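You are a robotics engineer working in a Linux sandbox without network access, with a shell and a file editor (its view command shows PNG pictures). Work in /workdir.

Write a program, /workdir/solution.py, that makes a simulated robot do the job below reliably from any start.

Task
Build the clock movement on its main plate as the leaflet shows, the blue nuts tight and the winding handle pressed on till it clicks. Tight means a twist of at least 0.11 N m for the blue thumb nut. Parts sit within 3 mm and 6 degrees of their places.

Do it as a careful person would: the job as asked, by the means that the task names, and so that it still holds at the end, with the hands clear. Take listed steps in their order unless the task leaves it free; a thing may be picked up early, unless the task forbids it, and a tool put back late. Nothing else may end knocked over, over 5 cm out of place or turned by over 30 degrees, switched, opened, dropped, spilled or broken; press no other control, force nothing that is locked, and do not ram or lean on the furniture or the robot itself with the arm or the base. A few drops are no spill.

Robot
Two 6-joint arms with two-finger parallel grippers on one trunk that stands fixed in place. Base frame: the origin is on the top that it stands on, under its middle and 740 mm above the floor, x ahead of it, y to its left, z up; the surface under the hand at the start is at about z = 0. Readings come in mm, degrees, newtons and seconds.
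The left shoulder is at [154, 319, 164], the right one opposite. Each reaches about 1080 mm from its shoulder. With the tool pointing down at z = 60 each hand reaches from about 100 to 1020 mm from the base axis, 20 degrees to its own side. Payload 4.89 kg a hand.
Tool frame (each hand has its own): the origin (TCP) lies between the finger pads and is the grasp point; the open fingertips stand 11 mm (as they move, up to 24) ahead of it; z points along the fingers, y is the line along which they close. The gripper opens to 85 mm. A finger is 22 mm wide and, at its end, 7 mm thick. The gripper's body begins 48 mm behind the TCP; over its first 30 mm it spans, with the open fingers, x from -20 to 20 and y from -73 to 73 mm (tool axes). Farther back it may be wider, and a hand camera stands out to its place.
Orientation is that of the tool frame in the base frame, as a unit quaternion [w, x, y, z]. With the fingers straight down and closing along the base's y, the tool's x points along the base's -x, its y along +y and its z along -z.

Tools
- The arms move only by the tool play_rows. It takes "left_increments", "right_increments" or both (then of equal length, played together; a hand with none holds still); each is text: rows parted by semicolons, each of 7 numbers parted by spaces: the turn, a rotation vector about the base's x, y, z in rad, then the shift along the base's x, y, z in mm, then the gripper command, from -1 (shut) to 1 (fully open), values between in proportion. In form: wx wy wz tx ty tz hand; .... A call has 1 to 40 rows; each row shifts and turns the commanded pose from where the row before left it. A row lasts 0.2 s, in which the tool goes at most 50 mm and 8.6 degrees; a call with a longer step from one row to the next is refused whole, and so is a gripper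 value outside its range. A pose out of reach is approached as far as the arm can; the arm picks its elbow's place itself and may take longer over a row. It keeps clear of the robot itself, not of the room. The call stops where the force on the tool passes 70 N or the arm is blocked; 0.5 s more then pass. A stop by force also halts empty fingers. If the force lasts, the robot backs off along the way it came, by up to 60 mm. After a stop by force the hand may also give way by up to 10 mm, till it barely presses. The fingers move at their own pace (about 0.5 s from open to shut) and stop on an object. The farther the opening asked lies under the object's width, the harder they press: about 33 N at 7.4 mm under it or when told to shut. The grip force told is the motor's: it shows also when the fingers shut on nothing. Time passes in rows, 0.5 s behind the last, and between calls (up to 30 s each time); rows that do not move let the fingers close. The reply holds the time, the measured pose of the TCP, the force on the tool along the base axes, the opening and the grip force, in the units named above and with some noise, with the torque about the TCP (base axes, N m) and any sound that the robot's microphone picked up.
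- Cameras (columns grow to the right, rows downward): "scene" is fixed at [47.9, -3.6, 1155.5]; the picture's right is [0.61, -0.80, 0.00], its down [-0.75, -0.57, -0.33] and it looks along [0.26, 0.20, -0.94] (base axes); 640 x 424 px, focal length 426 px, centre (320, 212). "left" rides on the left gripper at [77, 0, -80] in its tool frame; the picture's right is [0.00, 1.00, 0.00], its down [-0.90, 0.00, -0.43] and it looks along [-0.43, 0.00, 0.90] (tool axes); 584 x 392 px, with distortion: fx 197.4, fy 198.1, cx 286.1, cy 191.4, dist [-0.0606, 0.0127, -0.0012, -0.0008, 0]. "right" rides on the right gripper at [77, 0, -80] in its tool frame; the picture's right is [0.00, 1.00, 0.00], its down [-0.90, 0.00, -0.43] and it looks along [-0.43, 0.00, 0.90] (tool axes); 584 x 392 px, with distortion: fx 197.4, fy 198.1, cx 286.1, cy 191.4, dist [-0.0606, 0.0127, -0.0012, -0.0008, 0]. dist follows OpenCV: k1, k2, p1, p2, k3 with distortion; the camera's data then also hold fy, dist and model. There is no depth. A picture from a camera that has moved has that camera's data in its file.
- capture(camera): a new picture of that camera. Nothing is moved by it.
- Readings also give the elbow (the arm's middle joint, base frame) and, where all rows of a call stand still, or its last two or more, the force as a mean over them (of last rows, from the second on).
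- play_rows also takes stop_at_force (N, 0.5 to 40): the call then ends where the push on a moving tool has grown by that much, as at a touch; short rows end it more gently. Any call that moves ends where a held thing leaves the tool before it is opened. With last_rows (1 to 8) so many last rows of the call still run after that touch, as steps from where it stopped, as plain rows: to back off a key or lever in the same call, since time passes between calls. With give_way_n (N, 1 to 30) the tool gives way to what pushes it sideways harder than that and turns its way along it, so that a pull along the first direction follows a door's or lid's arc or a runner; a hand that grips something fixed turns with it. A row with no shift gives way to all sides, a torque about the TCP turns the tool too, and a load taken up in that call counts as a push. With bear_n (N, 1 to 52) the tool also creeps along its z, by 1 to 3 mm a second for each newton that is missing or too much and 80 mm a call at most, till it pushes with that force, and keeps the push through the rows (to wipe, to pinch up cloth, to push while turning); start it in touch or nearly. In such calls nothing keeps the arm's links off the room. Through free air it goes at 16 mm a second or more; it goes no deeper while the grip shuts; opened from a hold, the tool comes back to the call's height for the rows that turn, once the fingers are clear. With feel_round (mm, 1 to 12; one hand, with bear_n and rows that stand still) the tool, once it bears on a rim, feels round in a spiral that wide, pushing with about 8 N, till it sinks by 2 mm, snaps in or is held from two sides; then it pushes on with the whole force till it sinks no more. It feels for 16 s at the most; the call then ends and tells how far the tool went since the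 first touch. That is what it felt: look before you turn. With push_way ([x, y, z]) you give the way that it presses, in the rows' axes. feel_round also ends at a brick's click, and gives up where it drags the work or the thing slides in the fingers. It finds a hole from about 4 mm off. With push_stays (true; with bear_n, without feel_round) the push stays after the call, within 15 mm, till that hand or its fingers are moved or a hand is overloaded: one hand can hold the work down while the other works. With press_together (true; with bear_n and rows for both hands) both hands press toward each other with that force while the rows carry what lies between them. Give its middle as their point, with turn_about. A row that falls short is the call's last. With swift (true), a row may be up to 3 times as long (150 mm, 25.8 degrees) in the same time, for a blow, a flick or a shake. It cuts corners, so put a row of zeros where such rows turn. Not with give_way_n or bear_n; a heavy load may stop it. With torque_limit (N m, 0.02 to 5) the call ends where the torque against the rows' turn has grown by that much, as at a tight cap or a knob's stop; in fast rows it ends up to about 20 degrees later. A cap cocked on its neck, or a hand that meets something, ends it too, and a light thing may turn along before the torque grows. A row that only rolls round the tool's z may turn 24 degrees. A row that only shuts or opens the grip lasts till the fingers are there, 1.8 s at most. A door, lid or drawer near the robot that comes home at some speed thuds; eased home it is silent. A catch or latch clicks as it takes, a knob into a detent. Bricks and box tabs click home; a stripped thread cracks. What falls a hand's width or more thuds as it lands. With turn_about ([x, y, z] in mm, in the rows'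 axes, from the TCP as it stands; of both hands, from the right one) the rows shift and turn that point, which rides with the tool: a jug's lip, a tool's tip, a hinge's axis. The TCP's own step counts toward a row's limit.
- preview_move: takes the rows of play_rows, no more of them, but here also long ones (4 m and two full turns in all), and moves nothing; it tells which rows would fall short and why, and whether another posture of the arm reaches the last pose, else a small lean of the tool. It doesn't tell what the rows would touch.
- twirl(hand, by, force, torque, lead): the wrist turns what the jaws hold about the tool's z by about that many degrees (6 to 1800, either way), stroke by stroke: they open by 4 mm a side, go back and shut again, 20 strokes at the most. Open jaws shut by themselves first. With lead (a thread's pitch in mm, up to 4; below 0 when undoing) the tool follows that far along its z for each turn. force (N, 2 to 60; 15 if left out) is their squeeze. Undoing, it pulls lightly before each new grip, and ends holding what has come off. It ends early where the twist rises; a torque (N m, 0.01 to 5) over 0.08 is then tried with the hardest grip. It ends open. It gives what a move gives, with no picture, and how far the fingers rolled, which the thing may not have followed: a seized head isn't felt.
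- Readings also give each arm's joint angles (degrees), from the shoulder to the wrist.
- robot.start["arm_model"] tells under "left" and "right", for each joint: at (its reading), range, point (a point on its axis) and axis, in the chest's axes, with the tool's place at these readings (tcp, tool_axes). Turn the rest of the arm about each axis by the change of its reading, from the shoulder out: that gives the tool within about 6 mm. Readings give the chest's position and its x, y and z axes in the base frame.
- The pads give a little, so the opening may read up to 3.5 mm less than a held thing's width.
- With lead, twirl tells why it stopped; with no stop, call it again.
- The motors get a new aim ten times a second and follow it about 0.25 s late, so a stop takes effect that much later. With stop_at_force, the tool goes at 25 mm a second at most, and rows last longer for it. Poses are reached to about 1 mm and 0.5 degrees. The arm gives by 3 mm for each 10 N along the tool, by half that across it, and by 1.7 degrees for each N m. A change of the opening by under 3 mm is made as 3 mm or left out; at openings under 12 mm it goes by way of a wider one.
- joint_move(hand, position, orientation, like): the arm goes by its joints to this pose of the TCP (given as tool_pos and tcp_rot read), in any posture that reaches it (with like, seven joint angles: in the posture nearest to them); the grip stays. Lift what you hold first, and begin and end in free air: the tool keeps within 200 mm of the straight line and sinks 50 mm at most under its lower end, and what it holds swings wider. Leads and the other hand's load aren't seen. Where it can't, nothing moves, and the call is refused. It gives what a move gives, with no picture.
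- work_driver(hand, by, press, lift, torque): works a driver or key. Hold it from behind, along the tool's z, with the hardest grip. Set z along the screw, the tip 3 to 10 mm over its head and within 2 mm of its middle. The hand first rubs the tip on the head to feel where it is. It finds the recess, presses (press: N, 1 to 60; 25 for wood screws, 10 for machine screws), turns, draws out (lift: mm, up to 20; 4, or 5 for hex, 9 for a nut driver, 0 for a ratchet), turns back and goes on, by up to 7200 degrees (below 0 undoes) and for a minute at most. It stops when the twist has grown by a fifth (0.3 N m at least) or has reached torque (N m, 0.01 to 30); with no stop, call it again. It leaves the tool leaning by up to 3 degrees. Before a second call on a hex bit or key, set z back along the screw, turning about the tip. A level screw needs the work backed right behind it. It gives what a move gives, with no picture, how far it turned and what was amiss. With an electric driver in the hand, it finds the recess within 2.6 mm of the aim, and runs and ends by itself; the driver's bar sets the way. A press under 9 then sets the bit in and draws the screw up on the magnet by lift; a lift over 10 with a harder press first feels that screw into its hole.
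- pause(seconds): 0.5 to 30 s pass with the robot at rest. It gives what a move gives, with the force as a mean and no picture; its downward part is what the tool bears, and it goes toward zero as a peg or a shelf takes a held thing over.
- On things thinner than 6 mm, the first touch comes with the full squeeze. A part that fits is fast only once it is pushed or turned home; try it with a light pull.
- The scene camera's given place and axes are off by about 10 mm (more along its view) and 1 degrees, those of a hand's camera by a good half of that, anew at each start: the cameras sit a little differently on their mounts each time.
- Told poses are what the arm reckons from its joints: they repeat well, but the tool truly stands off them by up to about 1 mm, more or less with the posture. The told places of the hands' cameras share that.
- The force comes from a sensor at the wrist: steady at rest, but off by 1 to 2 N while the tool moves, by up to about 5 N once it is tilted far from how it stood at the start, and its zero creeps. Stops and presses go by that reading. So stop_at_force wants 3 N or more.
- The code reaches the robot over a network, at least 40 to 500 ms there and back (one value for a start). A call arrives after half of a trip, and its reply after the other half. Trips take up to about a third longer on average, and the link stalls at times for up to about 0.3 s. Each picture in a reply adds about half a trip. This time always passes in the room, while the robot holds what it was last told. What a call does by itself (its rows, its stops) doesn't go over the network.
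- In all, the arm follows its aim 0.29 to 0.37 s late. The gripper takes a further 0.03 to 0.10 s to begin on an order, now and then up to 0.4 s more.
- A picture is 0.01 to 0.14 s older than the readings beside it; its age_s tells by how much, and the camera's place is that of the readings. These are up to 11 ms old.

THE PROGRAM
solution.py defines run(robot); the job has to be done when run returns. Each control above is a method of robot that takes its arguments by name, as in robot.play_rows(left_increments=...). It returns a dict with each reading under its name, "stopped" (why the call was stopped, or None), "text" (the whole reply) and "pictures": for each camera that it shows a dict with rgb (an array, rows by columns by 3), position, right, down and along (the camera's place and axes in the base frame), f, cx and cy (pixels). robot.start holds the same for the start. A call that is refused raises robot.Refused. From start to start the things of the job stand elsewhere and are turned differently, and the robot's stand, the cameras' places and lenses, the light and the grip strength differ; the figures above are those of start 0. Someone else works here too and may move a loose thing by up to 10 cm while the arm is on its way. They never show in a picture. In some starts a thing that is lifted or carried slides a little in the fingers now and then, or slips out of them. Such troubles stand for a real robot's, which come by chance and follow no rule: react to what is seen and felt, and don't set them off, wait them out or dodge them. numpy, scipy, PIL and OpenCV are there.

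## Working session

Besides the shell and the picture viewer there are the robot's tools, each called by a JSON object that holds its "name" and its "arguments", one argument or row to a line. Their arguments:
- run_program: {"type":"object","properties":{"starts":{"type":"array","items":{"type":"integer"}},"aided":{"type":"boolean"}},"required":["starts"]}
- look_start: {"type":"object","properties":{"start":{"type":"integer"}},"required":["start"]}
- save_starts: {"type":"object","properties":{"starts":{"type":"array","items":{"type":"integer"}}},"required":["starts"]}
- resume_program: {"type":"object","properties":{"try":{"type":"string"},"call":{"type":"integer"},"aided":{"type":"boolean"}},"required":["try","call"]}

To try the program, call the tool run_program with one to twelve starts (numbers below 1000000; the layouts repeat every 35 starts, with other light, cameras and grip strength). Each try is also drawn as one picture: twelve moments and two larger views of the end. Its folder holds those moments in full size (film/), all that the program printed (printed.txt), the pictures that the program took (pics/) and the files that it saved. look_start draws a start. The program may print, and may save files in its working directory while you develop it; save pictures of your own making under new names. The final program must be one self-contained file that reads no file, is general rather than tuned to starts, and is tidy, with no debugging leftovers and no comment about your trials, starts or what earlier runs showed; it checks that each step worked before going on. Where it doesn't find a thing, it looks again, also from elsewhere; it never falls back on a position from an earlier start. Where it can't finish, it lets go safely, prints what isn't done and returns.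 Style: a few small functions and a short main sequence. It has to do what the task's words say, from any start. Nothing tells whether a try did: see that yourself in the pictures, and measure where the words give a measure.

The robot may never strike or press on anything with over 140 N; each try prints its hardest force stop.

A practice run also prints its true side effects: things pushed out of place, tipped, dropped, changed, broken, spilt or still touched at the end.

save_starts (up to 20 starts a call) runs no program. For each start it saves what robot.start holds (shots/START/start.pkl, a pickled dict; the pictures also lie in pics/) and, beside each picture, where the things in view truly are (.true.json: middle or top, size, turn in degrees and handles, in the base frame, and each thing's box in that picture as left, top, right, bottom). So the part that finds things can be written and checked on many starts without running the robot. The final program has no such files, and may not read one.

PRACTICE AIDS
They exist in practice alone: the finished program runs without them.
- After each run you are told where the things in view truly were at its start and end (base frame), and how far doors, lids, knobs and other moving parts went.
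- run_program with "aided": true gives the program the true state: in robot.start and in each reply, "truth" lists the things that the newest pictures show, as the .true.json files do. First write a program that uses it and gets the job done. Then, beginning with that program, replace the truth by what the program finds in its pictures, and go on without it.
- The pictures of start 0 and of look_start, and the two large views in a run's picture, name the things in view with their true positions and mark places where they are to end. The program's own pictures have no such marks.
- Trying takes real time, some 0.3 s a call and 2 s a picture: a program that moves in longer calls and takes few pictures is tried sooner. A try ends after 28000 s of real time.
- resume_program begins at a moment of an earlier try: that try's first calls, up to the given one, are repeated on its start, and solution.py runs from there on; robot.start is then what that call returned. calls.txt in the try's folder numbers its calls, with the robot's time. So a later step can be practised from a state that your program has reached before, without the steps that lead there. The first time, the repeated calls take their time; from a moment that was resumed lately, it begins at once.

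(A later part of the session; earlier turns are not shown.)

```bash
cd /workdir && cat src/55_survey.py src/60_plan.py
```

```text
# ---------------------------------------------------------------- looking round


def find_plate(cell):
    for x, y, yaw in ((260, -100, 0), (330, 50, 180), (300, -280, 90), (300, 250, 0)):
        for view in cell.look_at(np.array([x + 70.0, y, 0]), 320, yaw):
            plate = spot_plate(view)
            if plate:
                return plate
    raise Trouble("the main plate was not found")


def measure_plate(cell):
    """Calibrates the working hand's camera on the plate; returns the plate's pose for that hand, and the pictures."""
    views = []
    for height in (100, 125, 80):
        for x, y, yaw, tilt in ((-45, 0, -80, 0), (0, 0, -30, 25), (45, 10, 0, 0), (-45, -10, 30, 0),
                                (45, 0, 80, 0), (0, 0, 120, 25), (0, 0, 170, 0)):
            views += cell.look_at(cell.plate((x, y, PLATE_TOP)), height, yaw, tilt)
        if len(views) > 3:
            plate = calibrate(cell.hand, cell.plate, views)
            if edge_support(PLATE, plate, views, spacing=3) > 0.45:
                return plate, views
    raise Trouble(f"the {cell.hand.side} camera could not be set on the main plate")


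def bench_views(cell, columns=(-330, -200, -70, 70, 240), rows=(-170, 10, 180)):
    """Pictures of those stretches of the bench that lie handier for the working hand than for the other."""
    views = []
    for row, y in enumerate(rows):
        for column, x in enumerate(columns[::1 if row % 2 else -1]):
            target = cell.plate((x, y, 0))
            if cell.by_ease(target)[0] is cell.hand:
                views += cell.look_at(target, 140, (0, 90, 170, -90)[(column + 2 * row) % 4])
    return views


def missing(cell):
    """The kinds, with repeats, that are neither built in nor known to lie anywhere."""
    known = collections.Counter(part.kind for part in cell.parts + cell.built)
    return list((collections.Counter(KINDS[name] for name, *_ in STEPS) - known).elements())


def take_stock(cell, views, grid, hunches=()):
    """Looks for the missing parts in the views, and for the hunches anew; brings the list of parts up to date."""
    cell.parts = [Part(part.kind, part.pose) for part in cell.parts if part not in hunches]
    loose, built = ([solid for part in parts for solid in part.solids] for parts in (cell.parts, cell.built))
    grey = [solid for solid in cell.main_plate if solid.colour == STEEL]
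    coloured = [solid for solid in cell.main_plate if solid.colour != STEEL]
    for view in views:
        view.explain_grey(grey + cell.furniture[-2:])
        view.explain(coloured + view.own_hand + cell.furniture[:-2] + cell.body, 2.5)
        view.explain(loose + built)
    found = discover(missing(cell), views, grid, cell.main_plate[1:3] + built + cell.body + cell.furniture[-1:], hunches)
    cell.parts += found
    return found


def inspect(cell, place, height=65, yaws=(-110, 0, 110), hunches=()):
    """Takes a close look round the place; returns the parts found there afresh."""
    views = [view for yaw in yaws for view in cell.look_at(place, height, yaw)]
    hunches = [*hunches, *(part for part in cell.parts if np.linalg.norm((part.middle - place)[:2]) < 45)]
    return take_stock(cell, views, cell.floor.around(place, 150), hunches) if len(views) > 1 else []


def follow_up(cell, views, count):
    """While parts are missing, looks closely at what the views show but nothing explains."""
    looked = []
    for spot in hot_spots(views, cell.floor.grid) if missing(cell) else ():
        is_new = distance(cell.furniture, spot) > 0 and all(np.linalg.norm(spot - other) > 50 for other in looked)
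        if missing(cell) and len(looked) < count and is_new:
            cell.use(cell.by_ease(spot)[0])
            inspect(cell, spot)
            looked.append(spot)


def survey(cell):
    """Finds the plate, sets both cameras on it, and finds the boards and the parts."""
    left, right = cell.hands
    cell.spread()
    cell.use(left)
    cell.set_plate(find_plate(cell))
    plate, views = measure_plate(cell)
    cell.set_plate(plate)
    views += bench_views(cell)
    cell.use(right)
    plate, more = measure_plate(cell)
    right.offset = cell.plate.p - plate.p
    views += more + bench_views(cell)
    cell.floor = Floor(cell.plate, views)
    cell.furniture[-1] = easel(spot_leaflet(cell.plate, views), 215)
    take_stock(cell, views, cell.floor.grid)
    cell.floor.pegs = [peg for peg in cell.floor.pegs
                       if all(distance(part.solids, peg.pose.p + 5 * UP) > 12 for part in cell.parts)]
    follow_up(cell, views, 5)


def locate(cell, kind):
    """The loose parts of this kind. While none is known, it searches the whole bench from new places."""
    for shift in (0, 50):
        if all(part.kind is not kind for part in cell.parts):
            views = []
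            for hand in sorted(cell.hands, key=lambda hand: hand is not cell.hand):
                cell.use(hand)
                views += bench_views(cell, range(shift - 370, 600, 150), range(shift - 250, 300, 160))
            take_stock(cell, views, cell.floor.grid, cell.parts)
            follow_up(cell, views, 8)
    return [part for part in cell.parts if part.kind is kind]
# ---------------------------------------------------------------- choosing a grip

MOST_SLANT, HOVER, RISES = 60, 50.0, (0, 8, 18, 32)


class Hold:
    """A stretch of a part, along the z of place, across which the pads may close.

    Spins are the ways in which they may (any, if none is given); at the tilts, too, the part may be put down.
    """

    def __init__(self, name, width, bottom, top, cost=0.0, tilts=(), spins=(), place=Pose()):
        self.width, self.bottom, self.top, self.cost = width, bottom, top, cost
        self.tilts, self.spins, self.place = (0, *tilts, *np.negative(tilts)), spins, place
        self.guards = placed(SHAPES[name] + ([drum(41, 31.2, 33.4)] if name == "fork" else []), place.inverse())

    @functools.cache
    def layouts(self, spin, lean, side):
        """Places of the fingertips, with costs, at which that side of the pads covers the stretch and nothing else."""
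        axes, length = downward(spin, lean), self.top - self.bottom
        x, z = np.meshgrid(np.arange(-12, 12.1, 1.5), np.arange(self.bottom - 14, self.top + 14, 0.5))
        tips = np.outer(x, heading(spin)) + np.outer(z, UP)
        x, _, z = ((np.outer(np.linspace(self.bottom, self.top, 40), UP) - tips[:, None]) @ axes).T
        covered = np.clip(np.minimum(11 - np.abs(x), -z) / 2.5, 0, 1) * (z > -35) + 1e-9
        share = np.minimum(covered.mean(0) * length / min(length, 10), 1)
        x, z = (np.average(values, 0, covered) for values in (x, z))
        wanted = (share > 0.25) & (side * x > 6 if side else np.abs(x) < (6.5 if lean else 0.1))
        tips, costs = tips[wanted], (1.5 / share - 1.5 + 0.02 * np.abs(x) - 0.01 * z)[wanted]
        pad = block((-11, 11), (0, 0), (-37, 0)).outline(UP, 2)[0]
        pads = np.unique(np.vstack([pad + sign * (self.width / 2 + 0.7) * ASIDE for sign in (-1, 1)]), axis=0)
        free = distance(self.guards, tips[:, None] + pads @ axes.T).min(1) > 0.65
        return tips[free], costs[free]

    def up(self, spin, tilt):
        """The direction in the part that points up when it is put down at this tilt."""
        return self.place.R @ turn(heading(spin + 90), -tilt) @ UP


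def drum_holds(name, *costs, tilts=(76,)):
    return [Hold(name, 2 * solid.half[0], *solid.bounds[2::3], cost, tilts) for solid, cost in zip(SHAPES[name], costs)]


def bar_hold(name, link, cost=0.0):
    a, b = (np.array([*hole, 0]) for hole in HOLES[name][link:link + 2])
    return Hold(name, 10, 0, 4, cost, spins=(0, 180), place=Pose((a + b) / 2, frame(UP, b - a)))


HOLDS = {**{name: drum_holds(name, 0, 2.5, 1.5) for name in ("centre", "third", "fourth", "escape")},
         "barrel": drum_holds("barrel", 0, 2), "fork": drum_holds("fork", 0, 1.5),
         "balance": drum_holds("balance", 2, 0, 1.5), "ratchet": drum_holds("ratchet", 0, 2, tilts=(72, 135)),
         "pillar": drum_holds("pillar", 0, tilts=(90, 180)), "nut": drum_holds("nut", 0, tilts=(90, 112)),
         "handle": [Hold("handle", 3, 15.7, 22, spins=(0, 180)), Hold("handle", 39, 25.4, 27.4, 1, (98,), (-90, 90)),
                    Hold("handle", 10.3, 0, 15.7, 1, (98,), (-90, 90))],
         "barrel bridge": [bar_hold("barrel bridge", link, cost) for link, cost in ((1, 0), (0, 2), (2, 2))],
         "train bridge": [bar_hold("train bridge", 0), bar_hold("train bridge", 5, 0.5)]}

Grip = collections.namedtuple("Grip", "tool width opening doubt", defaults=[3.5])
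Plan = collections.namedtuple("Plan", "cost hand part grip goal is_seat")


def cheapest(options, work_out):
    """Yields (cost, result) in order, for options (first cost, ...); work_out gives the rest only where needed."""
    queue = [(option[0], i, False, option[1:]) for i, option in enumerate(options)]
    heapq.heapify(queue)
    while queue:
        cost, i, is_done, item = heapq.heappop(queue)
        if is_done:
            yield cost, item
        else:
            extra, item = work_out(*item)
            if extra < np.inf:
                heapq.heappush(queue, (cost + extra, i, True, item))


def finger_corners(width, opening):
    """Corners of the fingers' ends, open and shut, from the point between the fingertips."""
    return np.array([(x, sign * y, z) for x in (-11, 0, 11) for sign in (-1, 1)
                     for y, z in ((width / 2, 0), (opening / 2 + 7, 0), (opening / 2 + 14, -5))])


def squeezes(points):
    """For points in the tool's axes: places of the fingertips at which the pads catch them, with widths and costs."""
    x, y, z = points.T
    middles, tips = (grid.reshape(-1, 1) for grid in np.meshgrid(np.arange(x.min() - 6, x.max() + 7, 3),
                                                                 np.arange(z.min() + 2, z.max() + 5, 1.0)))
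    margin = np.minimum(11 - np.abs(x - middles), tips - z)
    low, high = (sign * np.where(margin > -1, sign * y, np.inf).min(1, keepdims=True) for sign in (1, -1))
    patches = [(margin > 1.5) & (np.abs(y - end) < 0.8) for end in (low, high)]
    good = patches[0].any(1) & patches[1].any(1)
    a, b = (patch[good] @ points / patch[good].sum(1, keepdims=True) for patch in patches)
    depth = np.min([(patch * margin)[good].max(1) for patch in patches], axis=0)
    widths = (high - low)[good, 0]
    skew = np.linalg.norm((a - b)[:, ::2], axis=1) / (widths + 1)
    costs = (skew / 0.25) ** 2 + 6 / depth + np.linalg.norm((a + b) / 2 - points.mean(0), axis=1) / 10
    places = np.c_[middles[good], (low[good] + high[good]) / 2, tips[good]]
    return [item for item, slant in zip(zip(costs, places, widths), skew) if slant < 0.5 and 6 < item[2] < 70]


class Planner:
    """Ways for one hand to take a part where it lies, and to bring it to its seat or to a better place."""

    def __init__(self, cell, hand, part):
        self.cell, self.hand, self.part = cell, hand, part
        self.obstacles, self.own, self.known = cell.obstacles(but=part), part.solids, {}
        self.grip = functools.cache(self.best_grip)

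    def cost_at(self, tool, opening):
        """A cost for bringing the hand straight down to this pose; inf where it cannot get there."""
        key = (opening, *np.round(tool.p, 1), *np.round(tool.R[:, :2].ravel(), 2))
            least = self.cell.clearance(self.hand, tool, opening, self.obstacles, RISES)
            is_free = least > 0.6 and self.cell.arm_fits(self.hand, raised(tool))
            self.known[key] = 4 / least + self.strain(tool) if is_free else np.inf

    def strain(self, tool):
        """A cost for poses near the arm's limits, near the robot's body, or like one that has failed."""
        _, radius, _, _, lean, roll = posture = self.hand.linkage.posture(tool)
        wrist = self.hand.linkage.links(posture)[18:]
        room = (distance(self.cell.body, wrist[:, :3]) - wrist[:, 3]).min()
        failed = sum(hand is self.hand and np.linalg.norm(pose.step_to(tool) / np.repeat((15, 0.5), 3)) < 1
                     for hand, pose in self.cell.failures)
        return ((roll / 180) ** 2 + ((lean - 90) / 55) ** 2 + ((radius - 540) / 380) ** 4
                + np.interp(room, (10, 45), (4, 0)) + 3 * failed)

    def ways(self, leans):
        """Options (cost, hold, spin, lean, opening) whose fingers point down well enough and close about level."""
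        step = 22.5 if self.part.kind.name == "fork" else 15  # its eight-sided hub must not turn in the grip
        for hold in HOLDS[self.part.kind.name]:
            axes = self.part.pose.R @ hold.place.R
            level = np.degrees(np.arctan2(axes[2, 1], axes[2, 0])) if self.part.pose.tilt > 1 else 0
            for spin, lean in itertools.product(hold.spins or level + np.arange(0, 360, step), leans):
                _, slope, down = (axes @ downward(spin, lean))[2]
                slant = np.degrees(np.arccos(np.clip(-down, -1, 1)))
                if slant < MOST_SLANT and abs(slope) < 0.45:
                    for play, extra in ((10, 0), (5.5, 1.2)):
                        yield hold.cost + (slant / 45) ** 2 + 3 * abs(slope) + extra, hold, spin, lean, hold.width + play

    def best_grip(self, hold, spin, lean, opening, side=0, tilt=0):
        """The cost of the best grip of this sort from which the part can be put down at that tilt, and the grip."""
        tips, costs = hold.layouts(spin if hold.spins else 0, lean, side)
        tips, axes = tips if hold.spins else tips @ turn(UP, spin).T, downward(spin, lean)
        ends, up = hold.place(tips[:, None] + finger_corners(hold.width, opening) @ axes.T), hold.up(spin, tilt)
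        lowest = (self.part.kind.skin @ up).min() + 0.6 - 5 * self.part.kind.is_flat
        free = ((ends @ up).min(1, initial=99) > lowest) & self.have_room(self.part.pose(ends), 0.7)
        if not free.any():
            return np.inf, None
        best = np.where(free, costs, np.inf).argmin()
        grip = Grip(hold.place @ Pose(tips[best] - fingertip(hold.width) * axes[:, 2], axes), hold.width, opening)
        return costs[best] + self.cost_of(grip), grip

    def have_room(self, ends, least):
        """Which of these sets of finger corners clear the bench, and everything on it."""
        free = self.cell.floor.gap(ends, 3.5 * least).min(1, initial=99) > least
        for solid in nearby(self.obstacles, ends[free].reshape(-1, 3), 1) if free.any() else ():
            free &= solid.distance(ends).min(1) > 1
        return free

    def cost_of(self, grip):
        tool = self.part.pose @ grip.tool
        fingers, rest = (tool(points) for points in hand_skin(round(grip.opening)))
        is_free = gap(np.vstack([rest] + [fingers + rise * UP for rise in range(0, 40, 5)]), self.own, 1) > 0.3
        return self.cost_at(tool, grip.opening) if is_free else np.inf

    def seatings(self, seat):
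        """Plans that take the upright part straight to its seat, cheapest first."""
        def work_out(hold, spin, lean, opening, yaw):
            cost, grip = self.grip(hold, spin, lean, opening)
            goal = seat @ Pose(R=turn(UP, yaw))
            return (cost + self.cost_at(goal @ grip.tool, grip.width + 6) if cost < np.inf else cost), (grip, goal)

        kind = self.part.kind
        yaws = range(0, 360, 15) if kind.is_round else (0, 180) if kind.name == "handle" else (0,)
        ways = [way for way in self.ways([0]) if way[1].cost < 0.9 and self.part.is_upright]
        for cost, (grip, goal) in cheapest([(*way, yaw) for way in ways for yaw in yaws], work_out):
            yield Plan(cost, self.hand, self.part, grip, goal, True)

    def holdings(self):
        """Grips by the part's holds, with the lean at which to put it down, upright if that can be done."""
        def work_out(hold, spin, lean, opening, side, tilt):
            cost, grip = self.grip(hold, spin, lean, opening, side, tilt)
            return cost, (grip, lean + tilt)

        options = [(cost + ((lean + tilt) / 45) ** 2 + 0.6 * abs(side) + abs(tilt) % 180 / 8,
                    hold, spin, lean, opening, side, tilt)
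                   for cost, hold, spin, lean, opening in self.ways(range(-170, 181, 10))
                   for tilt in hold.tilts if abs(lean + tilt) < MOST_SLANT for side in (0, -1, 1)]
        return cheapest(options, work_out)

    def pinchings(self):
        """Grips by whatever of the part lies between the pads, which may shift it; it is put down as it lay."""
        part, options = self.part, []
        points = part.pose(part.kind.skin[::1 + len(part.kind.skin) // 1500])
        for yaw, lean in itertools.product(range(0, 360, 15), (0, -20, 20, -40, 40)):
            axes = downward(yaw, lean)
            found = sorted(squeezes(points @ axes), key=lambda item: item[0])
            ends = np.reshape([tip + finger_corners(width, width + 7) for _, tip, width in found], (-1, 18, 3)) @ axes.T
            for cost, tip, width in itertools.islice(itertools.compress(found, self.have_room(ends, 0.2)), 0, 30, 6):
                tool = part.pose.inverse() @ Pose(axes @ (tip - fingertip(width) * UP), axes)
                cost += 8 + part.pose.tilt / 8 + 2 * (lean / 45) ** 2
                options.append((cost, Grip(tool, width, width + 7, 0.6 * width), lean))
        return cheapest(options, lambda grip, lean: (self.cost_of(grip), (grip, lean)))

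    def relays(self, spots):
        """Plans that put the part down on one of the spots, about cheapest first."""
        for grips in (self.holdings, self.pinchings):
            for cost, (grip, lean) in itertools.islice(grips(), 20):
                for extra, goal in itertools.islice(self.set_downs(grip, lean, spots), 2):
                    yield Plan(cost + extra, self.hand, self.part, grip, goal, False)

    def set_downs(self, grip, lean, spots):
        """Poses of the part on the spots with the tool leaning so, each with its cost, cheapest first.

        A part is only laid down so that a leaning hand can stand it up from there.
        """
        def work_out(spot, yaw):
            axes = downward(yaw, lean) @ grip.tool.R.T
            bottom = (self.part.kind.skin @ axes[2]).min()
            goal = Pose(spot - (axes @ self.part.kind.middle) * (1, 1, 0) - bottom * UP, axes)
            cost = self.cost_at(goal @ grip.tool, grip.width + 12)
            if cost < np.inf and abs(goal.axis[2]) < 0.99:
                way = np.degrees(np.arctan2(goal.axis[1], goal.axis[0]))
                cost += self.cost_at(Pose(spot + 25 * UP + 22 * heading(way), downward(way, 54)), 45)
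            return cost, goal

        return cheapest([(cost, spot, yaw) for cost, spot in spots for yaw in range(0, 360, 30)], work_out)

    def shoves(self):
        """Strokes (start, end) of the shut fingers that push the part to where it has more room, cheapest first."""
        def work_out(way, length, aside, rise, spin):
            axes, stroke = downward(way + spin), Pose((*self.part.middle[:2], points[:, 2].min() + rise), turn(UP, way))
            deep, wide = (14, 7) if spin % 180 == 0 else (12, 11)
            x, y, z = stroke.local(points).T
            if not ((np.abs(y - aside) < wide - 1) & (z > 2)).any():
                return np.inf, None
            back = x[(np.abs(y - aside) < wide + 2 + 7 * (z > 4) * (wide == 7)) & (z > -1)].min() - deep - 3
            tips = stroke([(back + ahead, aside, 0) for ahead in range(0, length + 6, 5)])
            start, end = (Pose(tip + fingertip(0) * UP, axes) for tip in tips[[0, -1]])
            is_free = self.have_room(tips[:, None] + finger_corners(0, 0) @ axes.T, 0.2).all()
            return (self.cost_at(start, 0) + self.cost_at(end, 0) if is_free else np.inf), (start, end)

        def depth(shift):
            return -min(floor.gap(points + shift, 0).min(), gap(points + shift, things, 0))

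        floor, points, options = self.cell.floor, self.part.pose(self.part.kind.skin[::3]), []
        things = nearby(self.obstacles + self.cell.body + self.cell.furniture, points, 100) + self.cell.main_plate[:1]
        for way, length in itertools.product(range(0, 360, 10), (25, 50)):
            jam = max(depth(ahead * heading(way)) for ahead in range(0, length + 1, 5)) - depth(0)
            moved = points + length * heading(way)
            crowding = np.exp(-np.minimum(distance(things, moved), np.abs(floor.inside(moved))) / 15).mean()
            options += [(2 * jam + 12 * crowding + abs(aside) / 6 + rise / 4, way, length, aside, rise, spin)
                        for aside in range(-8, 9) for rise in (1.5, 4, 7, 10) for spin in range(0, 360, 90)]
        return cheapest(options, work_out)


def free_spots(cell, hand, part, fitters):
    """A few bare places (cost, place) for the part that this hand and one of the fitters reach, away from its own."""
    floor, kind = cell.floor, part.kind
    bare = floor.room > (55 if kind.is_flat else 31 if kind.name == "barrel" else 20)
    places, room = floor.grid[bare][::3], floor.room[bare][::3]
    places[:, 2] = BOARD_TOP * (floor.inside(places) > 0)
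    things = [solid for other in cell.parts for solid in other.solids] + cell.main_plate[:1] + cell.body
    clear = distance(things + cell.furniture, places + 20 * UP)
    reaches = {arm: np.linalg.norm((places - arm.linkage.foot)[:, :2], axis=1) for arm in cell.hands}
    strains = {arm: ((reach - 550) / 270) ** 4 for arm, reach in reaches.items()}
    costs = (30 / room + (70 / np.maximum(clear, 1)) ** 2 + np.linalg.norm(places - part.middle, axis=1) / 400
             + strains[hand] + np.min([strains[arm] for arm in fitters], axis=0))
    spots = []
    for i in np.argsort(costs):
        if len(spots) < 8 and clear[i] > kind.radius + 15 and all(np.linalg.norm(places[i] - p) > 45 for _, p in spots):
            spots.append((costs[i], places[i]))
    return spots


def plans(cell, hand, part, seat):
    """Ways for the hand to bring the part to the seat, or else nearer to that; only the latter if seat is None."""
    planner = Planner(cell, hand, part)
    if seat:
        yield from itertools.islice(planner.seatings(seat), 12)
    over = Pose((seat @ HOLDS[part.kind.name][0].place if seat else cell.plate).p + 40 * UP)
    fitters = [arm for arm in cell.hands
               if sum(cell.arm_fits(arm, over @ Pose(R=downward(yaw))) for yaw in range(0, 360, 30)) > 5]
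    yield from planner.relays(free_spots(cell, hand, part, fitters or cell.hands))


def best_plan(cell, part, seat):
    """The better of the two hands' first plans, or None."""
    firsts = [plan for hand in cell.hands for plan in itertools.islice(plans(cell, hand, part, seat), 1)]
    return min(firsts, key=lambda plan: plan.cost + 4 * (not plan.is_seat) + (plan.hand is not cell.hand), default=None)
```

```bash
cd /workdir && cat src/70_build.py src/90_main.py
```

```text
# ---------------------------------------------------------------- handling the parts

NUT_TORQUE, NUT_LEAD, MOST_PRESS = 0.16, 1.5, 48.0


def reachable_plan(cell, part, seat):
    """The working hand's first plan whose two ends the robot agrees to, or None."""
    refused = []
    for plan in itertools.islice(plans(cell, cell.hand, part, seat), 60):
        for tool in (part.pose @ plan.grip.tool, plan.goal @ plan.grip.tool):
            if any(np.abs(tool.step_to(other)).max() < 0.01 for other in refused):
                break
            if not cell.route(tool):
                refused.append(tool)
                cell.failures.append((cell.hand, tool))
                break
        else:
            return plan
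        if len(refused) > 12:
            break
    return None


def approach(cell, parts, seat):
    """Picks a part and a hand, and looks closely; returns the part as it is seen, and a plan or None."""
    parts = sorted(parts, key=lambda part: (not part.is_upright, np.linalg.norm(part.middle - cell.hand.pose.p)))
    plan = next(filter(None, (best_plan(cell, part, seat) for part in parts)), None)
    part = plan.part if plan else parts[0]
    cell.use(plan.hand if plan else cell.by_ease(part.middle)[0])
    cell.last_seen = part.middle
    seen = [other for other in inspect(cell, part.middle)
            if other.kind is part.kind and np.linalg.norm(other.middle - part.middle) < 25]
    if not seen:
        raise Trouble(f"the {part.kind.name} is not where it was thought to be")
    part = min(seen, key=lambda other: np.linalg.norm(other.middle - part.middle))
    return part, reachable_plan(cell, part, seat)


def go_over(cell, tool, height):
    if not cell.go(tool + height * UP, [tool]):
        cell.failures.append((cell.hand, tool))
        raise Trouble("no way was found")


def take(cell, part, grip):
    """Grips the part, after a last look at it from right above."""
    hand, name = cell.hand, part.kind.name
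    hand.opening = grip.opening
    go_over(cell, part.pose @ grip.tool, HOVER)
    view = hand.look()
    seen = Part(part.kind, part.pose).fit(part.views + [view], part.screens, (2, 1.5))
    in_sight = len(visible_edges(view, seen.solids, part.screens)[0]) > 25
    if in_sight and edge_support(part.kind.shape, seen.pose, [view], part.screens) < 0.45 * seen.support:
        cell.failures.append((hand, part.pose @ grip.tool))
        raise Trouble(f"the {name} is no longer where it was")
    part.pose += seen.middle - part.middle
    goal = part.pose @ grip.tool
    hand.settle(goal + 18 * UP)
    hand.lower(goal.p[2])
    x, _, z, _, lean, _ = Pose().step_to(goal.inverse() @ hand.pose)
    if hand.pose.p[2] - goal.p[2] < 3:
        hand.grip(0)
    if not hand.holds or abs(hand.width - grip.width) > grip.doubt:
        cell.failures.append((hand, goal))
        hand.grip(grip.opening)
        raise Trouble(f"the grip on the {name} missed")
    cell.parts.remove(part)
    hand.last_sound = ""
    hand.load = Part(part.kind, (grip.tool @ Pose().nudged(np.array([x, 0, z, 0, lean, 0]))).inverse())


def check_load(hand, view):
    """Notes how the view shows the load in the fingers, where it may have slid or turned; tells if it shows well."""
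    kind, pads = hand.load.kind, Pose((0, 0, fingertip(hand.width) - 5))
    if not hand.holds:
        raise Trouble(f"the {kind.name} slipped out")
    shape, tool = placed(hand.load.solids, pads.inverse()), hand.pose @ pads
    slack, fits = (1, 0.5, 0.03, 1e-4, 1e-4, 1e-4 if kind.is_round else 0.01), []
    for drop, lean in (*itertools.product(np.arange(3, 14, 1.5), [0]), *itertools.product((0, 5), range(-27, 28, 9))):
        pose = fit_edges(shape, tool @ Pose((0, 0, drop), turn(ASIDE, lean)), [view], slack, (3, 2, 1.5), axes=tool.R)
        fits.append((edge_support(shape, pose, [view]) - 0.11 * bool(drop) - 0.16 * bool(lean), pose))
    support, pose = max(fits, key=lambda item: item[0])
    hand.load.pose = hand.pose.inverse() @ pose @ pads.inverse() @ hand.load.pose
    return support > 0.3


def let_go(hand, width, play):
    hand.grip(width + 5)
    hand.grip(width + play)


def put_down(cell, place):
    """Sets the load down on the bench in this pose."""
    hand, load = cell.hand, cell.hand.load
    go_over(cell, place @ load.pose.inverse(), 20)
    check_load(hand, hand.look())
    goal = place @ load.pose.inverse()
    hand.settle(goal + 10 * UP)
    hand.lower(goal.p[2] - 3, slowly=13, force=3.5)
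    cell.parts.append(Part(load.kind, hand.pose @ load.pose))
    let_go(hand, hand.width, 12)
    back = hand.pose + -40 * hand.pose.axis
    if 30 < place.tilt < 80 and cell.clearance(hand, back, hand.width, cell.obstacles(but=cell.parts[-1])) > 0:
        hand.slide(back, 4)  # the part now leans on the fingers
    hand.lift(30)


def set_aside(cell, plan):
    """Puts the load down on any free spot, or else where it came from."""
    hand = cell.hand
    grip = plan.grip._replace(tool=hand.load.pose.inverse())
    across, _, down = (plan.goal @ grip.tool).R[2]
    spots = free_spots(cell, hand, plan.part, cell.hands)
    places = Planner(cell, hand, plan.part).set_downs(grip, np.degrees(np.arctan2(across, -down)), spots)
    for place in [place for _, place in itertools.islice(places, 3)] + [plan.part.pose]:
        if hand.holds:
            with contextlib.suppress(Trouble):
                put_down(cell, place)


def as_seen(cell, view, seat, screens):
    """The seat's pose by where this view shows the plate."""
    screens = screens + [solid for part in cell.built for solid in part.solids]
    plate = fit_edges(PLATE, cell.plate, [view], (2, 2, 1, 1e-5, 1e-5, 0.003), (3, 2, 1.5, 1.5), screens, 2)
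    return plate @ cell.plate.inverse() @ seat


def slide_on(hand, seated, entry):
    """Lowers the load over its pin; the heights are the tool's, at the seat and where the pin is met."""
    for _ in range(3):
        if hand.pose.p[2] < entry - 4 or not hand.lower(max(entry - 5, seated - 2), slowly=9):
            hand.lower(seated - 2, force=6)
        if hand.holds and hand.pose.p[2] > seated + 2.5:
            free = hand.push
            hand.play(STILL + STILL[:1], bear_n=8, feel_round=5)
            hand.ease_off(free)
        if not hand.holds:
            raise Trouble(f"the {hand.load.kind.name} slipped out")
        if hand.pose.p[2] < seated + 2.5:
            return
    raise Trouble(f"the {hand.load.kind.name} would not go on its pin")


def put_on(cell, seat, entry):
    """Brings the load over its pin and lowers it as far as it goes."""
    hand, load, rise = cell.hand, cell.hand.load, entry - seat.p[2]
    go_over(cell, seat @ load.pose.inverse(), rise + 12)
    view = hand.look()
    if not check_load(hand, view) or (hand.pose @ load.pose).tilt > 5:
        raise Trouble(f"the {load.kind.name} has turned in the fingers")
    goal = as_seen(cell, view, seat, placed(load.solids, hand.pose)) @ load.pose.inverse()
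    hand.settle(goal + (rise + 4) * UP)
    if load.kind.name == "nut":
        hand.lower(goal.p[2], slowly=15)
    else:
        slide_on(hand, goal.p[2], goal.p[2] + rise)


def tighten(hand):
    for _ in range(6):
        hand.reply = hand.robot.twirl(hand=hand.side, by=900, force=15, torque=NUT_TORQUE, lead=NUT_LEAD)
        hand.opening = hand.width
        if "torque asked" in (hand.reply["stopped"] or ""):
            return
    raise Trouble("the nut did not come tight")


def press_home(hand):
    free = hand.push
    for _ in range(30):
        if "snap" not in hand.last_sound and hand.push - free < MOST_PRESS:
            hand.play([np.r_[0, 0, -1.5, 0, 0, 0], *STILL])
    hand.ease_off(free)
    if "snap" not in hand.last_sound:
        raise Trouble("the handle did not click")


FASTENINGS = {"nut": tighten, "handle": press_home}


def sits_right(cell, kind, seat):
    """Whether a look from above shows the part on its seat, rather than higher on its pin or turned."""
    view, screens = cell.hand.look(), [solid for part in cell.built for solid in part.solids]
    seat = as_seen(cell, view, seat, placed(kind.shape, seat))
    right = [seat + height * UP for height in range(-2, 3)]
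    wrong = [seat + height * UP for height in (*range(4, 12), *range(12, 45, 2))]
    wrong += [seat @ Pose(R=turn(UP, yaw)) for yaw in range(-35, 36, 7) if yaw and kind.name == "fork"]
    best, other = (max(edge_support(kind.shape, pose, [view], screens) for pose in poses) for poses in (right, wrong))
    return best > max(0.33, (0.87 if kind.name == "pillar" else 0.97) * other)


def look_on_pin(cell, kind, seat):
    """The parts of this kind that a close look shows on the seat's pin, at any height."""
    hunches = [Part(kind, seat @ Pose(height * UP, turn(UP, yaw))) for height in range(0, 40, 6)
               for yaw in (range(0, 360, 20) if kind.name == "fork" and not height else [0])]
    return [part for part in inspect(cell, seat(kind.middle), hunches=hunches)
            if part.kind is kind and np.linalg.norm(seat.local(part.pose.p)[:2]) < 3]


def confirm(cell, kind, seat):
    """Counts the part as built in if it shows on its seat, at a glance or else at a close look."""
    if not sits_right(cell, kind, seat):
        seated = [part for part in look_on_pin(cell, kind, seat) if abs(part.pose.p[2] - seat.p[2]) < 2.2
                  and (kind.name != "fork" or angle(part.pose.R[:, 0], seat.R[:, 0]) < 3.5)]
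        if not seated:
            raise Trouble(f"the {kind.name} does not show on its seat")
        cell.parts.remove(seated[0])
    cell.built.append(Part(kind, seat))


def carry_out(cell, plan, entry):
    """Takes the part, and puts it down or builds it in as planned."""
    hand, kind = cell.hand, plan.part.kind
    take(cell, plan.part, plan.grip)
    try:
        if kind.name not in FASTENINGS or np.linalg.norm((plan.part.pose.p - plan.goal.p)[:2]) > 2.5:
            hand.lift(24)
            if not plan.is_seat:
                return put_down(cell, plan.goal)
            put_on(cell, plan.goal, entry)
        if kind.name in FASTENINGS:
            FASTENINGS[kind.name](hand)
    except Trouble:
        cell.last_seen = hand.pose.p
        if hand.holds:
            set_aside(cell, plan)
        raise
    cell.last_seen = plan.goal(kind.middle)
    let_go(hand, plan.grip.width, 6)
    hand.lift(30)
    confirm(cell, kind, plan.goal)


def shove(cell, part):
    """Pushes the part a little way with the shut fingers."""
    hand = cell.hand
    free_hand(hand)
    hand.grip(0)
    for _, (start, end) in itertools.islice(Planner(cell, hand, part).shoves(), 8):
        if cell.go(start + HOVER * UP, [start, end]):
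            hand.settle(start + 18 * UP)
            cell.failures.append((hand, start))
            if not hand.lower(start.p[2]):
                hand.slide(end, 3, stop_at_force=8)
                part.pose += hand.pose.p - start.p
            hand.slide(hand.pose + (4 * unit(start.p - end.p) + 4 * UP))
            return hand.lift(40)


def make_room(cell, part):
    """Moves a neighbour of the part away, or else the part itself."""
    neighbours = [other for other in cell.parts if other is not part and distance(other.solids, part.middle) < 50]
    plan = approach(cell, neighbours, None)[1] if any(best_plan(cell, other, None) for other in neighbours) else None
    if plan:
        carry_out(cell, plan, None)
    else:
        shove(cell, part)


def free_hand(hand):
    """Opens and raises the hand. What it still holds is first lowered onto whatever is under it."""
    if hand.holds:
        hand.lower(0)
    hand.grip(max(hand.opening, hand.width + 8))
    hand.slide(raised(hand.pose), 15)


def recover(cell, kind, seat):
    """Frees the hand; if a part has gone missing, looks on the seat's pin and round where it last was."""
    free_hand(cell.hand)
    if kind in missing(cell) and np.linalg.norm((cell.last_seen - seat(kind.middle))[:2]) < 40:
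        look_on_pin(cell, kind, seat)
    if missing(cell):
        inspect(cell, cell.last_seen * (1, 1, 0), 140, (-135, -45, 45, 135))


def fit_part(cell, name, seat, entry):
    """Brings a part of this kind to its seat, standing it up or making room round it first where that is needed."""
    kind, seat, count, mishaps = KINDS[name], cell.plate @ seat, len(cell.built), 0
    for _ in range(18):
        try:
            if mishaps:
                recover(cell, kind, seat)
            parts = locate(cell, kind)
            if not parts:
                break
            part, plan = approach(cell, parts, seat)
            if plan and (mishaps < 4 or plan.is_seat):
                carry_out(cell, plan, entry)
            elif not mishaps:
                raise Trouble(f"no grip on the {name} was found")
            else:
                make_room(cell, part)
            if len(cell.built) > count:
                return
            mishaps = 0
        except Trouble as trouble:
            print(f"Trying again: {trouble}.")
            mishaps += 1
    raise Trouble(f"the {name} could not be fitted")
def run(robot):
    cell = Cell(robot)
    try:
        survey(cell)
        for step in STEPS:
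            fit_part(cell, *step)
    except Trouble as trouble:
        print(f"Stopped: {trouble}. Not fitted: {', '.join(name for name, *_ in STEPS[len(cell.built):])}.")
    with contextlib.suppress(Trouble):
        free_hand(cell.hand)
        cell.park()
```

```bash
cd /workdir && cat harness.py probes.py lg.sh an.py pic.py; ls runs | tail -15; ls runs/033_start217
```

```text
"""development harness round core.py: logs, checkpoints, records"""
import sys,time,pickle,types,json,os,traceback,io
import core
from core import *
np.set_printoptions(precision=1,suppress=True,linewidth=200)
S=types.SimpleNamespace(calls=0,t=0.,truth=[],log=None,t0=time.time(),rec=[],cell=None,depth=0)
NAME={'barrel':'mainspring barrel','centre':'centre wheel','third':'third wheel','fourth':'fourth wheel','escape':'escape wheel','fork':'pallet fork','balance':'balance wheel','ratchet':'ratchet wheel','pillar':'brass pillar','nut':'blue thumb nut','handle':'winding handle'}
def log(*a):
    S.log.write('[%d %.0f %.0f] '%(S.calls,S.t,time.time()-S.t0)+' '.join(str(x) for x in a)+'\n'); S.log.flush()
class Rec:
    def __init__(s,robot): s.r=robot; s.start=robot.start; s.Refused=robot.Refused
    def __getattr__(s,n):
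        f=getattr(s.r,n)
        def g(**k):
            r=f(**k); S.calls+=1; S.t=r.get('time',S.t)
            if n=='capture': S.truth=r.get('truth',[])
            if n!='preview_move' and (r.get('stopped') or r.get('heard')):
                h=S.cell.hand.side; log('   *',n,str(r.get('stopped'))[:70],r.get('heard') or '',np.array(r[h+'_tool_pos'])+S.cell.hand.offset,'F',np.array(r[h+'_ft_force']),'w',r[h+'_grip_width'])
            if n=='preview_move' and 'every row' not in r['text']: log('   refused',S.goal,r['text'][:150].replace('\n',' '))
            if n=='twirl': log('   twirl',r['text'][-330:].replace('\n',' | '))
            return r
        return g
class P(pickle.Pickler):
    keep=False
    def persistent_id(s,o):
        if isinstance(o,Rec): return 'robot'
        if isinstance(o,Kind): return 'kind:'+o.name
        if isinstance(o,View) and not s.keep: return 'view'
        if isinstance(o,np.ndarray) and o.ndim==3 and o.dtype==np.uint8 and not s.keep: return 'view'
class U(pickle.Unpickler):
    robot=None
    def persistent_load(s,k): return s.robot if k=='robot' else None if k=='view' else KINDS[k[5:]]
def slim(v):
    w=View.__new__(View); w.__dict__={k:x for k,x in v.__dict__.items() if k not in('slopes','chances','evidence','finger_mask')}
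    w.hand=types.SimpleNamespace(mount=v.hand.mount,offset=v.hand.offset,pose=v.hand.pose,width=v.hand.width,side=v.hand.side); return w
def record(tag,**k):
    p=P(S.recf); p.keep=True; p.dump(dict(tag=tag,call=S.calls,truth=S.truth,**{a:slim(b) if isinstance(b,View) else [slim(v) for v in b] if a=='views' else b for a,b in k.items()})); S.recf.flush()
def records(f):
    f=open(f,'rb')
    while True:
        try: yield U(f).load()
        except EOFError: return
def true_of(kind,pose):
    c=pose((-4.6,0,21) if kind.name=='fork' else kind.middle)
    T=[t for t in S.truth if t['name']==NAME.get(kind.name,kind.name)]
    t=min(T,key=lambda t:np.linalg.norm(t['centre']-c),default=None)
    return 'true%s t%s'%(np.array(t['centre'])-c,t.get('tilt')) if t and np.linalg.norm(t['centre']-c)<60 else ''
def sp(p): return '%s %s t%.0f su%.2f'%(p.kind.name,p.middle,p.pose.tilt,p.support)
def wrap(name,before=None,after=None,owner=core):
    if not hasattr(owner,name): return
    f=getattr(owner,name)
    def g(*a,**k):
        if before: before(*a,**k)
        r=f(*a,**k)
        if after: after(r,*a,**k)
        return r
    setattr(owner,name,g)
def checkpoint(cell,*a):
    n=len(cell.built); P(open(f'ck{n}.pkl','wb')).dump(cell); log('=== step',n,a[0])
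def install():
    exec(open('/workdir/probes.py').read(),globals())
def main(robot):
    S.log=open('log.txt','w'); S.recf=open('rec.pkl','wb'); r=Rec(robot); cfg=json.load(open('/workdir/dev.json')); install()
    init=Cell.__init__
    def cell_init(self,robot):
        if cfg.get('ckpt'):
            u=U(open('/workdir/'+cfg['ckpt'],'rb')); u.robot=r; self.__dict__=u.load().__dict__
            for h in self.hands: h.reply=robot.start
            core.survey=lambda cell:None; core.STEPS_ALL=core.STEPS
        else: init(self,robot)
        S.cell=self
    Cell.__init__=cell_init
    fit=core.fit_part; todo=iter(range(99))
    def fit_part(cell,*step):
        k=next(todo)
        if k<len(cell.built): return
        if k>=cfg.get('stop',99): raise Trouble('dev stop')
        checkpoint(cell,*step); fit(cell,*step)
    core.fit_part=fit_part
    core.print=lambda *a:(log('PRINT',*a),print(*a))
    try:
        if cfg.get('script'):
            Cell(r); exec(open('/workdir/'+cfg['script']).read(),dict(globals(),cell=S.cell,robot=r))
        else: core.run(r)
    except Exception:
        log(traceback.format_exc()); print(traceback.format_exc()[-600:])
    import resource
    print('rss',resource.getrusage(0).ru_maxrss//1000,'cpu %.0f'%time.process_time(),'built',len(S.cell.built),'calls',S.calls,'sim %.0f real %.0f'%(S.t,time.time()-S.t0))
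wrap('survey',after=lambda r,cell:log('survey',cell.plate.p,'off',cell.hands[1].offset,'missing',[k.name for k in missing(cell)],[sp(p) for p in cell.parts if not p.is_upright]))
wrap('take_stock',after=lambda r,cell,views,grid,doubted=():(log(' stock',len(views),[sp(p)+' '+true_of(p.kind,p.pose) for p in r][:4],'miss',[k.name for k in missing(cell)]),
     len(views)<6 and record('stock',views=views,found=[(p.kind,p.pose) for p in r],doubted=[(p.kind,p.pose) for p in doubted],parts=[(p.kind,p.pose) for p in cell.parts if p not in r],built=[(p.kind,p.pose) for p in cell.built],centre=grid.mean((0,1)))))
def _plan(r,cell,part,seat):
    if not r: return log(' no plan')
    a,b=part.pose@r.grip.tool,r.goal@r.grip.tool
    log(' plan',r.hand.side,'seat' if r.is_seat else 'relay t%.0f %s'%(r.goal.tilt,r.goal.p),'c%.1f w%.1f/%.1f s%.0f/%.0f'%(r.cost,r.grip.width,r.grip.opening,180-a.tilt,180-b.tilt),'tip',r.grip.tool((0,0,fingertip(r.grip.width))))
wrap('reachable_plan',after=_plan)
wrap('take',after=lambda r,cell,part,grip:log(' took',sp(part),true_of(part.kind,part.pose),'w',cell.hand.width))
def _hold(r,hand,view):
    kind=hand.load.kind; f=hand.load.pose; d=S.held.step_to(f); log(' hold',f(kind.middle)-S.held(kind.middle),np.degrees(d[3:]),'w',hand.width,'su %.2f'%edge_support(kind.shape,hand.pose@f,[view]),true_of(kind,hand.pose@f)); record('hold',view=view,kind=kind,held=S.held,fitted=f,width=hand.width)
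wrap('check_load',before=lambda hand,view:setattr(S,'held',hand.load.pose),after=_hold)
wrap('slide_on',before=lambda hand,seated,entry:log(' slide from',hand.pose.p),after=lambda r,hand,seated,entry:log(' slid to %.1f over seat'%(hand.pose.p[2]-seated),hand.pose.p))
wrap('put_down',after=lambda r,cell,place:log(' put down',sp(cell.parts[-1])))
wrap('shove',before=lambda cell,part:log('PRINT shove',sp(part)),after=lambda r,cell,part:log(' shoved',sp(part)))
wrap('tighten',before=lambda hand:log(' nut from',hand.pose.p),after=lambda r,hand:log(' nut to',hand.pose.p)); core.FASTENINGS['nut']=core.tighten
_look=Hand.look
def _look2(self):
    S.view=_look(self); return S.view
Hand.look=_look2
_go=Cell.go
def _go2(self,goal,onward=()):
    r=_go(self,goal,onward)
    if self.hand.holds and r and S.top>168: log(' high carry %.0f'%S.top)
    return r
Cell.go=_go2
wrap('route',after=lambda r,*a,**k:setattr(S,'top',max(p.p[2] for p in r) if r else 0),owner=Cell)
wrap('sits_right',after=lambda r,cell,kind,seat:(log(' sits',r,'%.2f'%edge_support(kind.shape,seat,[S.view],[s for o in cell.built for s in o.solids]),true_of(kind,seat)),record('sits',view=S.view,kind=kind,pose=seat,built=[(p.kind,p.pose) for p in cell.built],plate=cell.plate)))
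wrap('route',before=lambda cell,goal,onward=():setattr(S,'goal','%s %s s%.0f'%(cell.hand.side,goal.p,180-goal.tilt)),owner=Cell); S.goal=''
#!/bin/bash
# lg.sh run from-step to-step
awk -v a=$2 -v b=${3:-99} '/=== step/{s=$6} s>=a&&s<=b' runs/$1/log.txt | grep -v "twirl\|slide from\|nut from" | sed 's/^\[\([0-9]*\) [0-9]* [0-9]*\]/\1/; s/play_rows stopped in row \([0-9]*\) ([a-z]* hand): the force on the tool changed by as muc*/touch r\1/; s/  */ /g; s/ miss \[\]//; s/\[ /[/g' | cut -c1-${W:-190}
"""anomalies in run logs: python3 an.py 024"""
import sys,re,glob
def vec(s): return [float(x) for x in s.split()]
for f in sorted(glob.glob(f'runs/{sys.argv[1]}*/log.txt')):
    print('##',f.split('/')[1]); step=''; plan=''
    for l in open(f):
        l=re.sub(r' +',' ',l.strip()).replace('[ ','['); m=re.match(r'\[(\d+) \d+ \d+\] ?(.*)',l)
        if not m: print(l[:150]); continue
        c,l=m[1],m[2]; bad=False
        if l.startswith('==='): step=l[9:]; continue
        if l.startswith('plan'): plan=l[5:].split(' tip')[0]; bad=float(re.search(r' c(\d+\.\d)',l)[1])>float(sys.argv[2]) if len(sys.argv)>2 else False
        t=re.search(r'true\[(.*?)\] t(\d+)',l); e=max(map(abs,vec(t[1]))) if t else 0
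        if l.startswith('hold'):
            m=re.search(r'hold \[(.*?)\] \[(.*?)\]',l); bad=max(map(abs,vec(m[1])))>1.7 or max(map(abs,vec(m[2])))>2 or e>1.9 or (t and 3<int(t[2])<80)
            l+=' <'+plan
        elif l.startswith('slid to'): bad=abs(float(l.split()[2]))>1.6
        elif l.startswith('sits'): bad=e>1.5 or 'False' in l
        elif l.startswith('took'): bad=e>1.5
        elif l.startswith('PRINT') or l.startswith('no plan'): bad=True
        elif l.startswith('*'): bad=not re.search('changed by as|sank and bears|twirl|snap',l); l=l.replace('play_rows stopped in ','')
        elif l.startswith('survey'): bad='missing []' not in l; l=l[:100]
        if bad: print(c,step,'|',l[:170])
"""pic.py cols scale RUN:call ... -> v/m.png (capture at or before that call)"""
import sys,glob,os,cv2
from mont import mont
def path(run,call):
    caps=[int(l.split()[0]) for l in open(f'runs/{run}/calls.txt') if l.split()[-1]=='capture']
    fs=sorted([f for f in glob.glob(f'runs/{run}/pics/*.png') if int(os.path.basename(f).split('_')[0])>0],key=lambda f:int(os.path.basename(f).split('_')[0]))
    fs=fs[-len(caps):]; k=max(i for i,c in enumerate(caps) if c<=call); return fs[k]
if __name__=='__main__':
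    s=float(sys.argv[2]); A=[a.split(':') for a in sys.argv[3:]]; fs=[path(r,int(c)) for r,c in A]; print(fs)
    mont([cv2.resize(cv2.imread(f),None,fx=s,fy=s,interpolation=cv2.INTER_CUBIC if s>1 else cv2.INTER_AREA) for f in fs],int(sys.argv[1]),'v/m.png',[c for r,c in A])
031_start30
031_start31
031_start33
032_start211
032_start231
032_start239
032_start240
032_start243
033_start212
033_start214
033_start215
033_start216
033_start217
033_start221
033_start222
calls.txt
ck0.pkl
ck1.pkl
ck10.pkl
ck11.pkl
ck12.pkl
ck13.pkl
ck14.pkl
ck15.pkl
ck16.pkl
ck17.pkl
ck18.pkl
ck2.pkl
ck3.pkl
ck4.pkl
ck5.pkl
ck6.pkl
ck7.pkl
ck8.pkl
ck9.pkl
film
film.png
log.txt
pics
printed.txt
rec.pkl
solution.py
```

```bash
cd /workdir && python3 an.py 033 | head -120
```

```text
## 033_start212
389 6 balance | PRINT Trying again: the balance is not where it was thought to be.
555 8 pillar | hold [-1.7 0.1 4.5] [-0. -0. -0.] w 12.4 su 0.60 <left seat c1.2 w11.7/21.7 s0/0
563 8 pillar | slid to -4.2 over seat [341.4 106.2 84.6]
666 11 barrel bridge | slid to -1.9 over seat [293. 114. 91.]
## 033_start214
267 3 fourth | * row 8 (left hand): the held thing left the tool; the comman [225.4 -232.2 151.3] F [-0.2 -0.6 0.4] w 0.0
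267 3 fourth | PRINT Trying again: the way was cut short: stopped in row 8 (left hand): the held thing left the tool; the commanded pose is now the measured one.
409 6 balance | PRINT Trying again: the grip on the balance missed.
420 6 balance | PRINT Trying again: the balance is not where it was thought to be.
489 6 balance | slid to -2.0 over seat [272.8 -393.6 81.8]
890 16 nut | hold [-1. 0.3 4.5] [-0. -0. -0.] w 17.2 su 0.72 <left relay t0 [157.9 -132.3 0. ] c4.6 w17.5/27.5 s10/10
## 033_start215
502 10 pillar | * row 3 (right hand): the held thing left the tool; the comma [141.5 148.6 35.6] F [0.4 0.9 0.7] w 0.0
704 14 nut | PRINT Trying again: the grip on the nut missed.
## 033_start216
299 4 escape | hold [-0.4 0.4 3. ] [0. 0. 0.] w 11.6 su 0.57 <right seat c1.9 w11.7/21.7 s0/0
468 9 pillar | * row 4 (right hand): the held thing left the tool; the comma [381.6 -1.8 82.1] F [-0.4 0.6 -0.2] w 0.0
468 9 pillar | PRINT Trying again: the lift was cut short: stopped in row 4 (right hand): the held thing left the tool; the commanded pose is now the measured one.
566 10 pillar | * row 4 (right hand): the held thing left the tool; the comma [371.2 201.1 90. ] F [-0.2 0.5 0.2] w 0.0
566 10 pillar | PRINT Trying again: the lift was cut short: stopped in row 4 (right hand): the held thing left the tool; the commanded pose is now the measured one.
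## 033_start217
337 5 fork | sits False 0.36
346 5 fork | PRINT Trying again: the fork does not show on its seat.
617 12 train bridge | slid to 1.7 over seat [266.1 77.9 93.2]
751 15 nut | PRINT Trying again: the grip on the nut missed.
775 15 nut | PRINT Trying again: the grip on the nut missed.
836 16 nut | * row 2 (left hand): the force on the tool passed its limit a [184.8 105.3 29.4] F [-1. -0.6 -1.1] w 0.0
837 16 nut | PRINT Trying again: the grip on the nut missed.
## 033_start221
125 0 barrel | * row 4 (right hand): the held thing left the tool; the comma [74.1 172.6 78.7] F [-0.1 -0.1 0. ] w 0.0
125 0 barrel | PRINT Trying again: the lift was cut short: stopped in row 4 (right hand): the held thing left the tool; the commanded pose is now the measured one.
273 3 fourth | * row 7 (left hand): the held thing left the tool; the comman [362.2 141.9 143.3] F [0.3 0.6 -0.3] w 0.0
273 3 fourth | PRINT Trying again: the way was cut short: stopped in row 7 (left hand): the held thing left the tool; the commanded pose is now the measured one.
575 10 pillar | hold [1.9 -0. 0. ] [0. 0. -0.] w 11.5 su 0.62 <left relay t0 [164.6 -101.6 0. ] c6.4 w11.7/21.7 s50/40
825 16 nut | PRINT Trying again: the grip on the nut missed.
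849 16 nut | PRINT Trying again: the grip on the nut missed.
935 18 handle | PRINT Trying again: the handle is not where it was thought to be.
991 18 handle | * row 7 (right hand): the held thing left the tool; the comma [422.1 -222.8 62.9] F [0.4 1. -0.1] w 0.0
991 18 handle | PRINT Trying again: the way was cut short: stopped in row 7 (right hand): the held thing left the tool; the commanded pose is now the measured one.
## 033_start222
240 3 fourth | * play_rows None thud [70.9 71.3 86.6] F [-0.3 0.1 0.7] w 85.1
247 3 fourth | PRINT Trying again: the fourth is not where it was thought to be.
347 4 escape | slid to -1.8 over seat [314.1 -65. 85.5]
485 8 pillar | * row 5 (left hand): the held thing left the tool; the comman [369.9 82. 82.5] F [-0.3 0.6 0.1] w 0.0
485 8 pillar | PRINT Trying again: the lift was cut short: stopped in row 5 (left hand): the held thing left the tool; the commanded pose is now the measured one.
```

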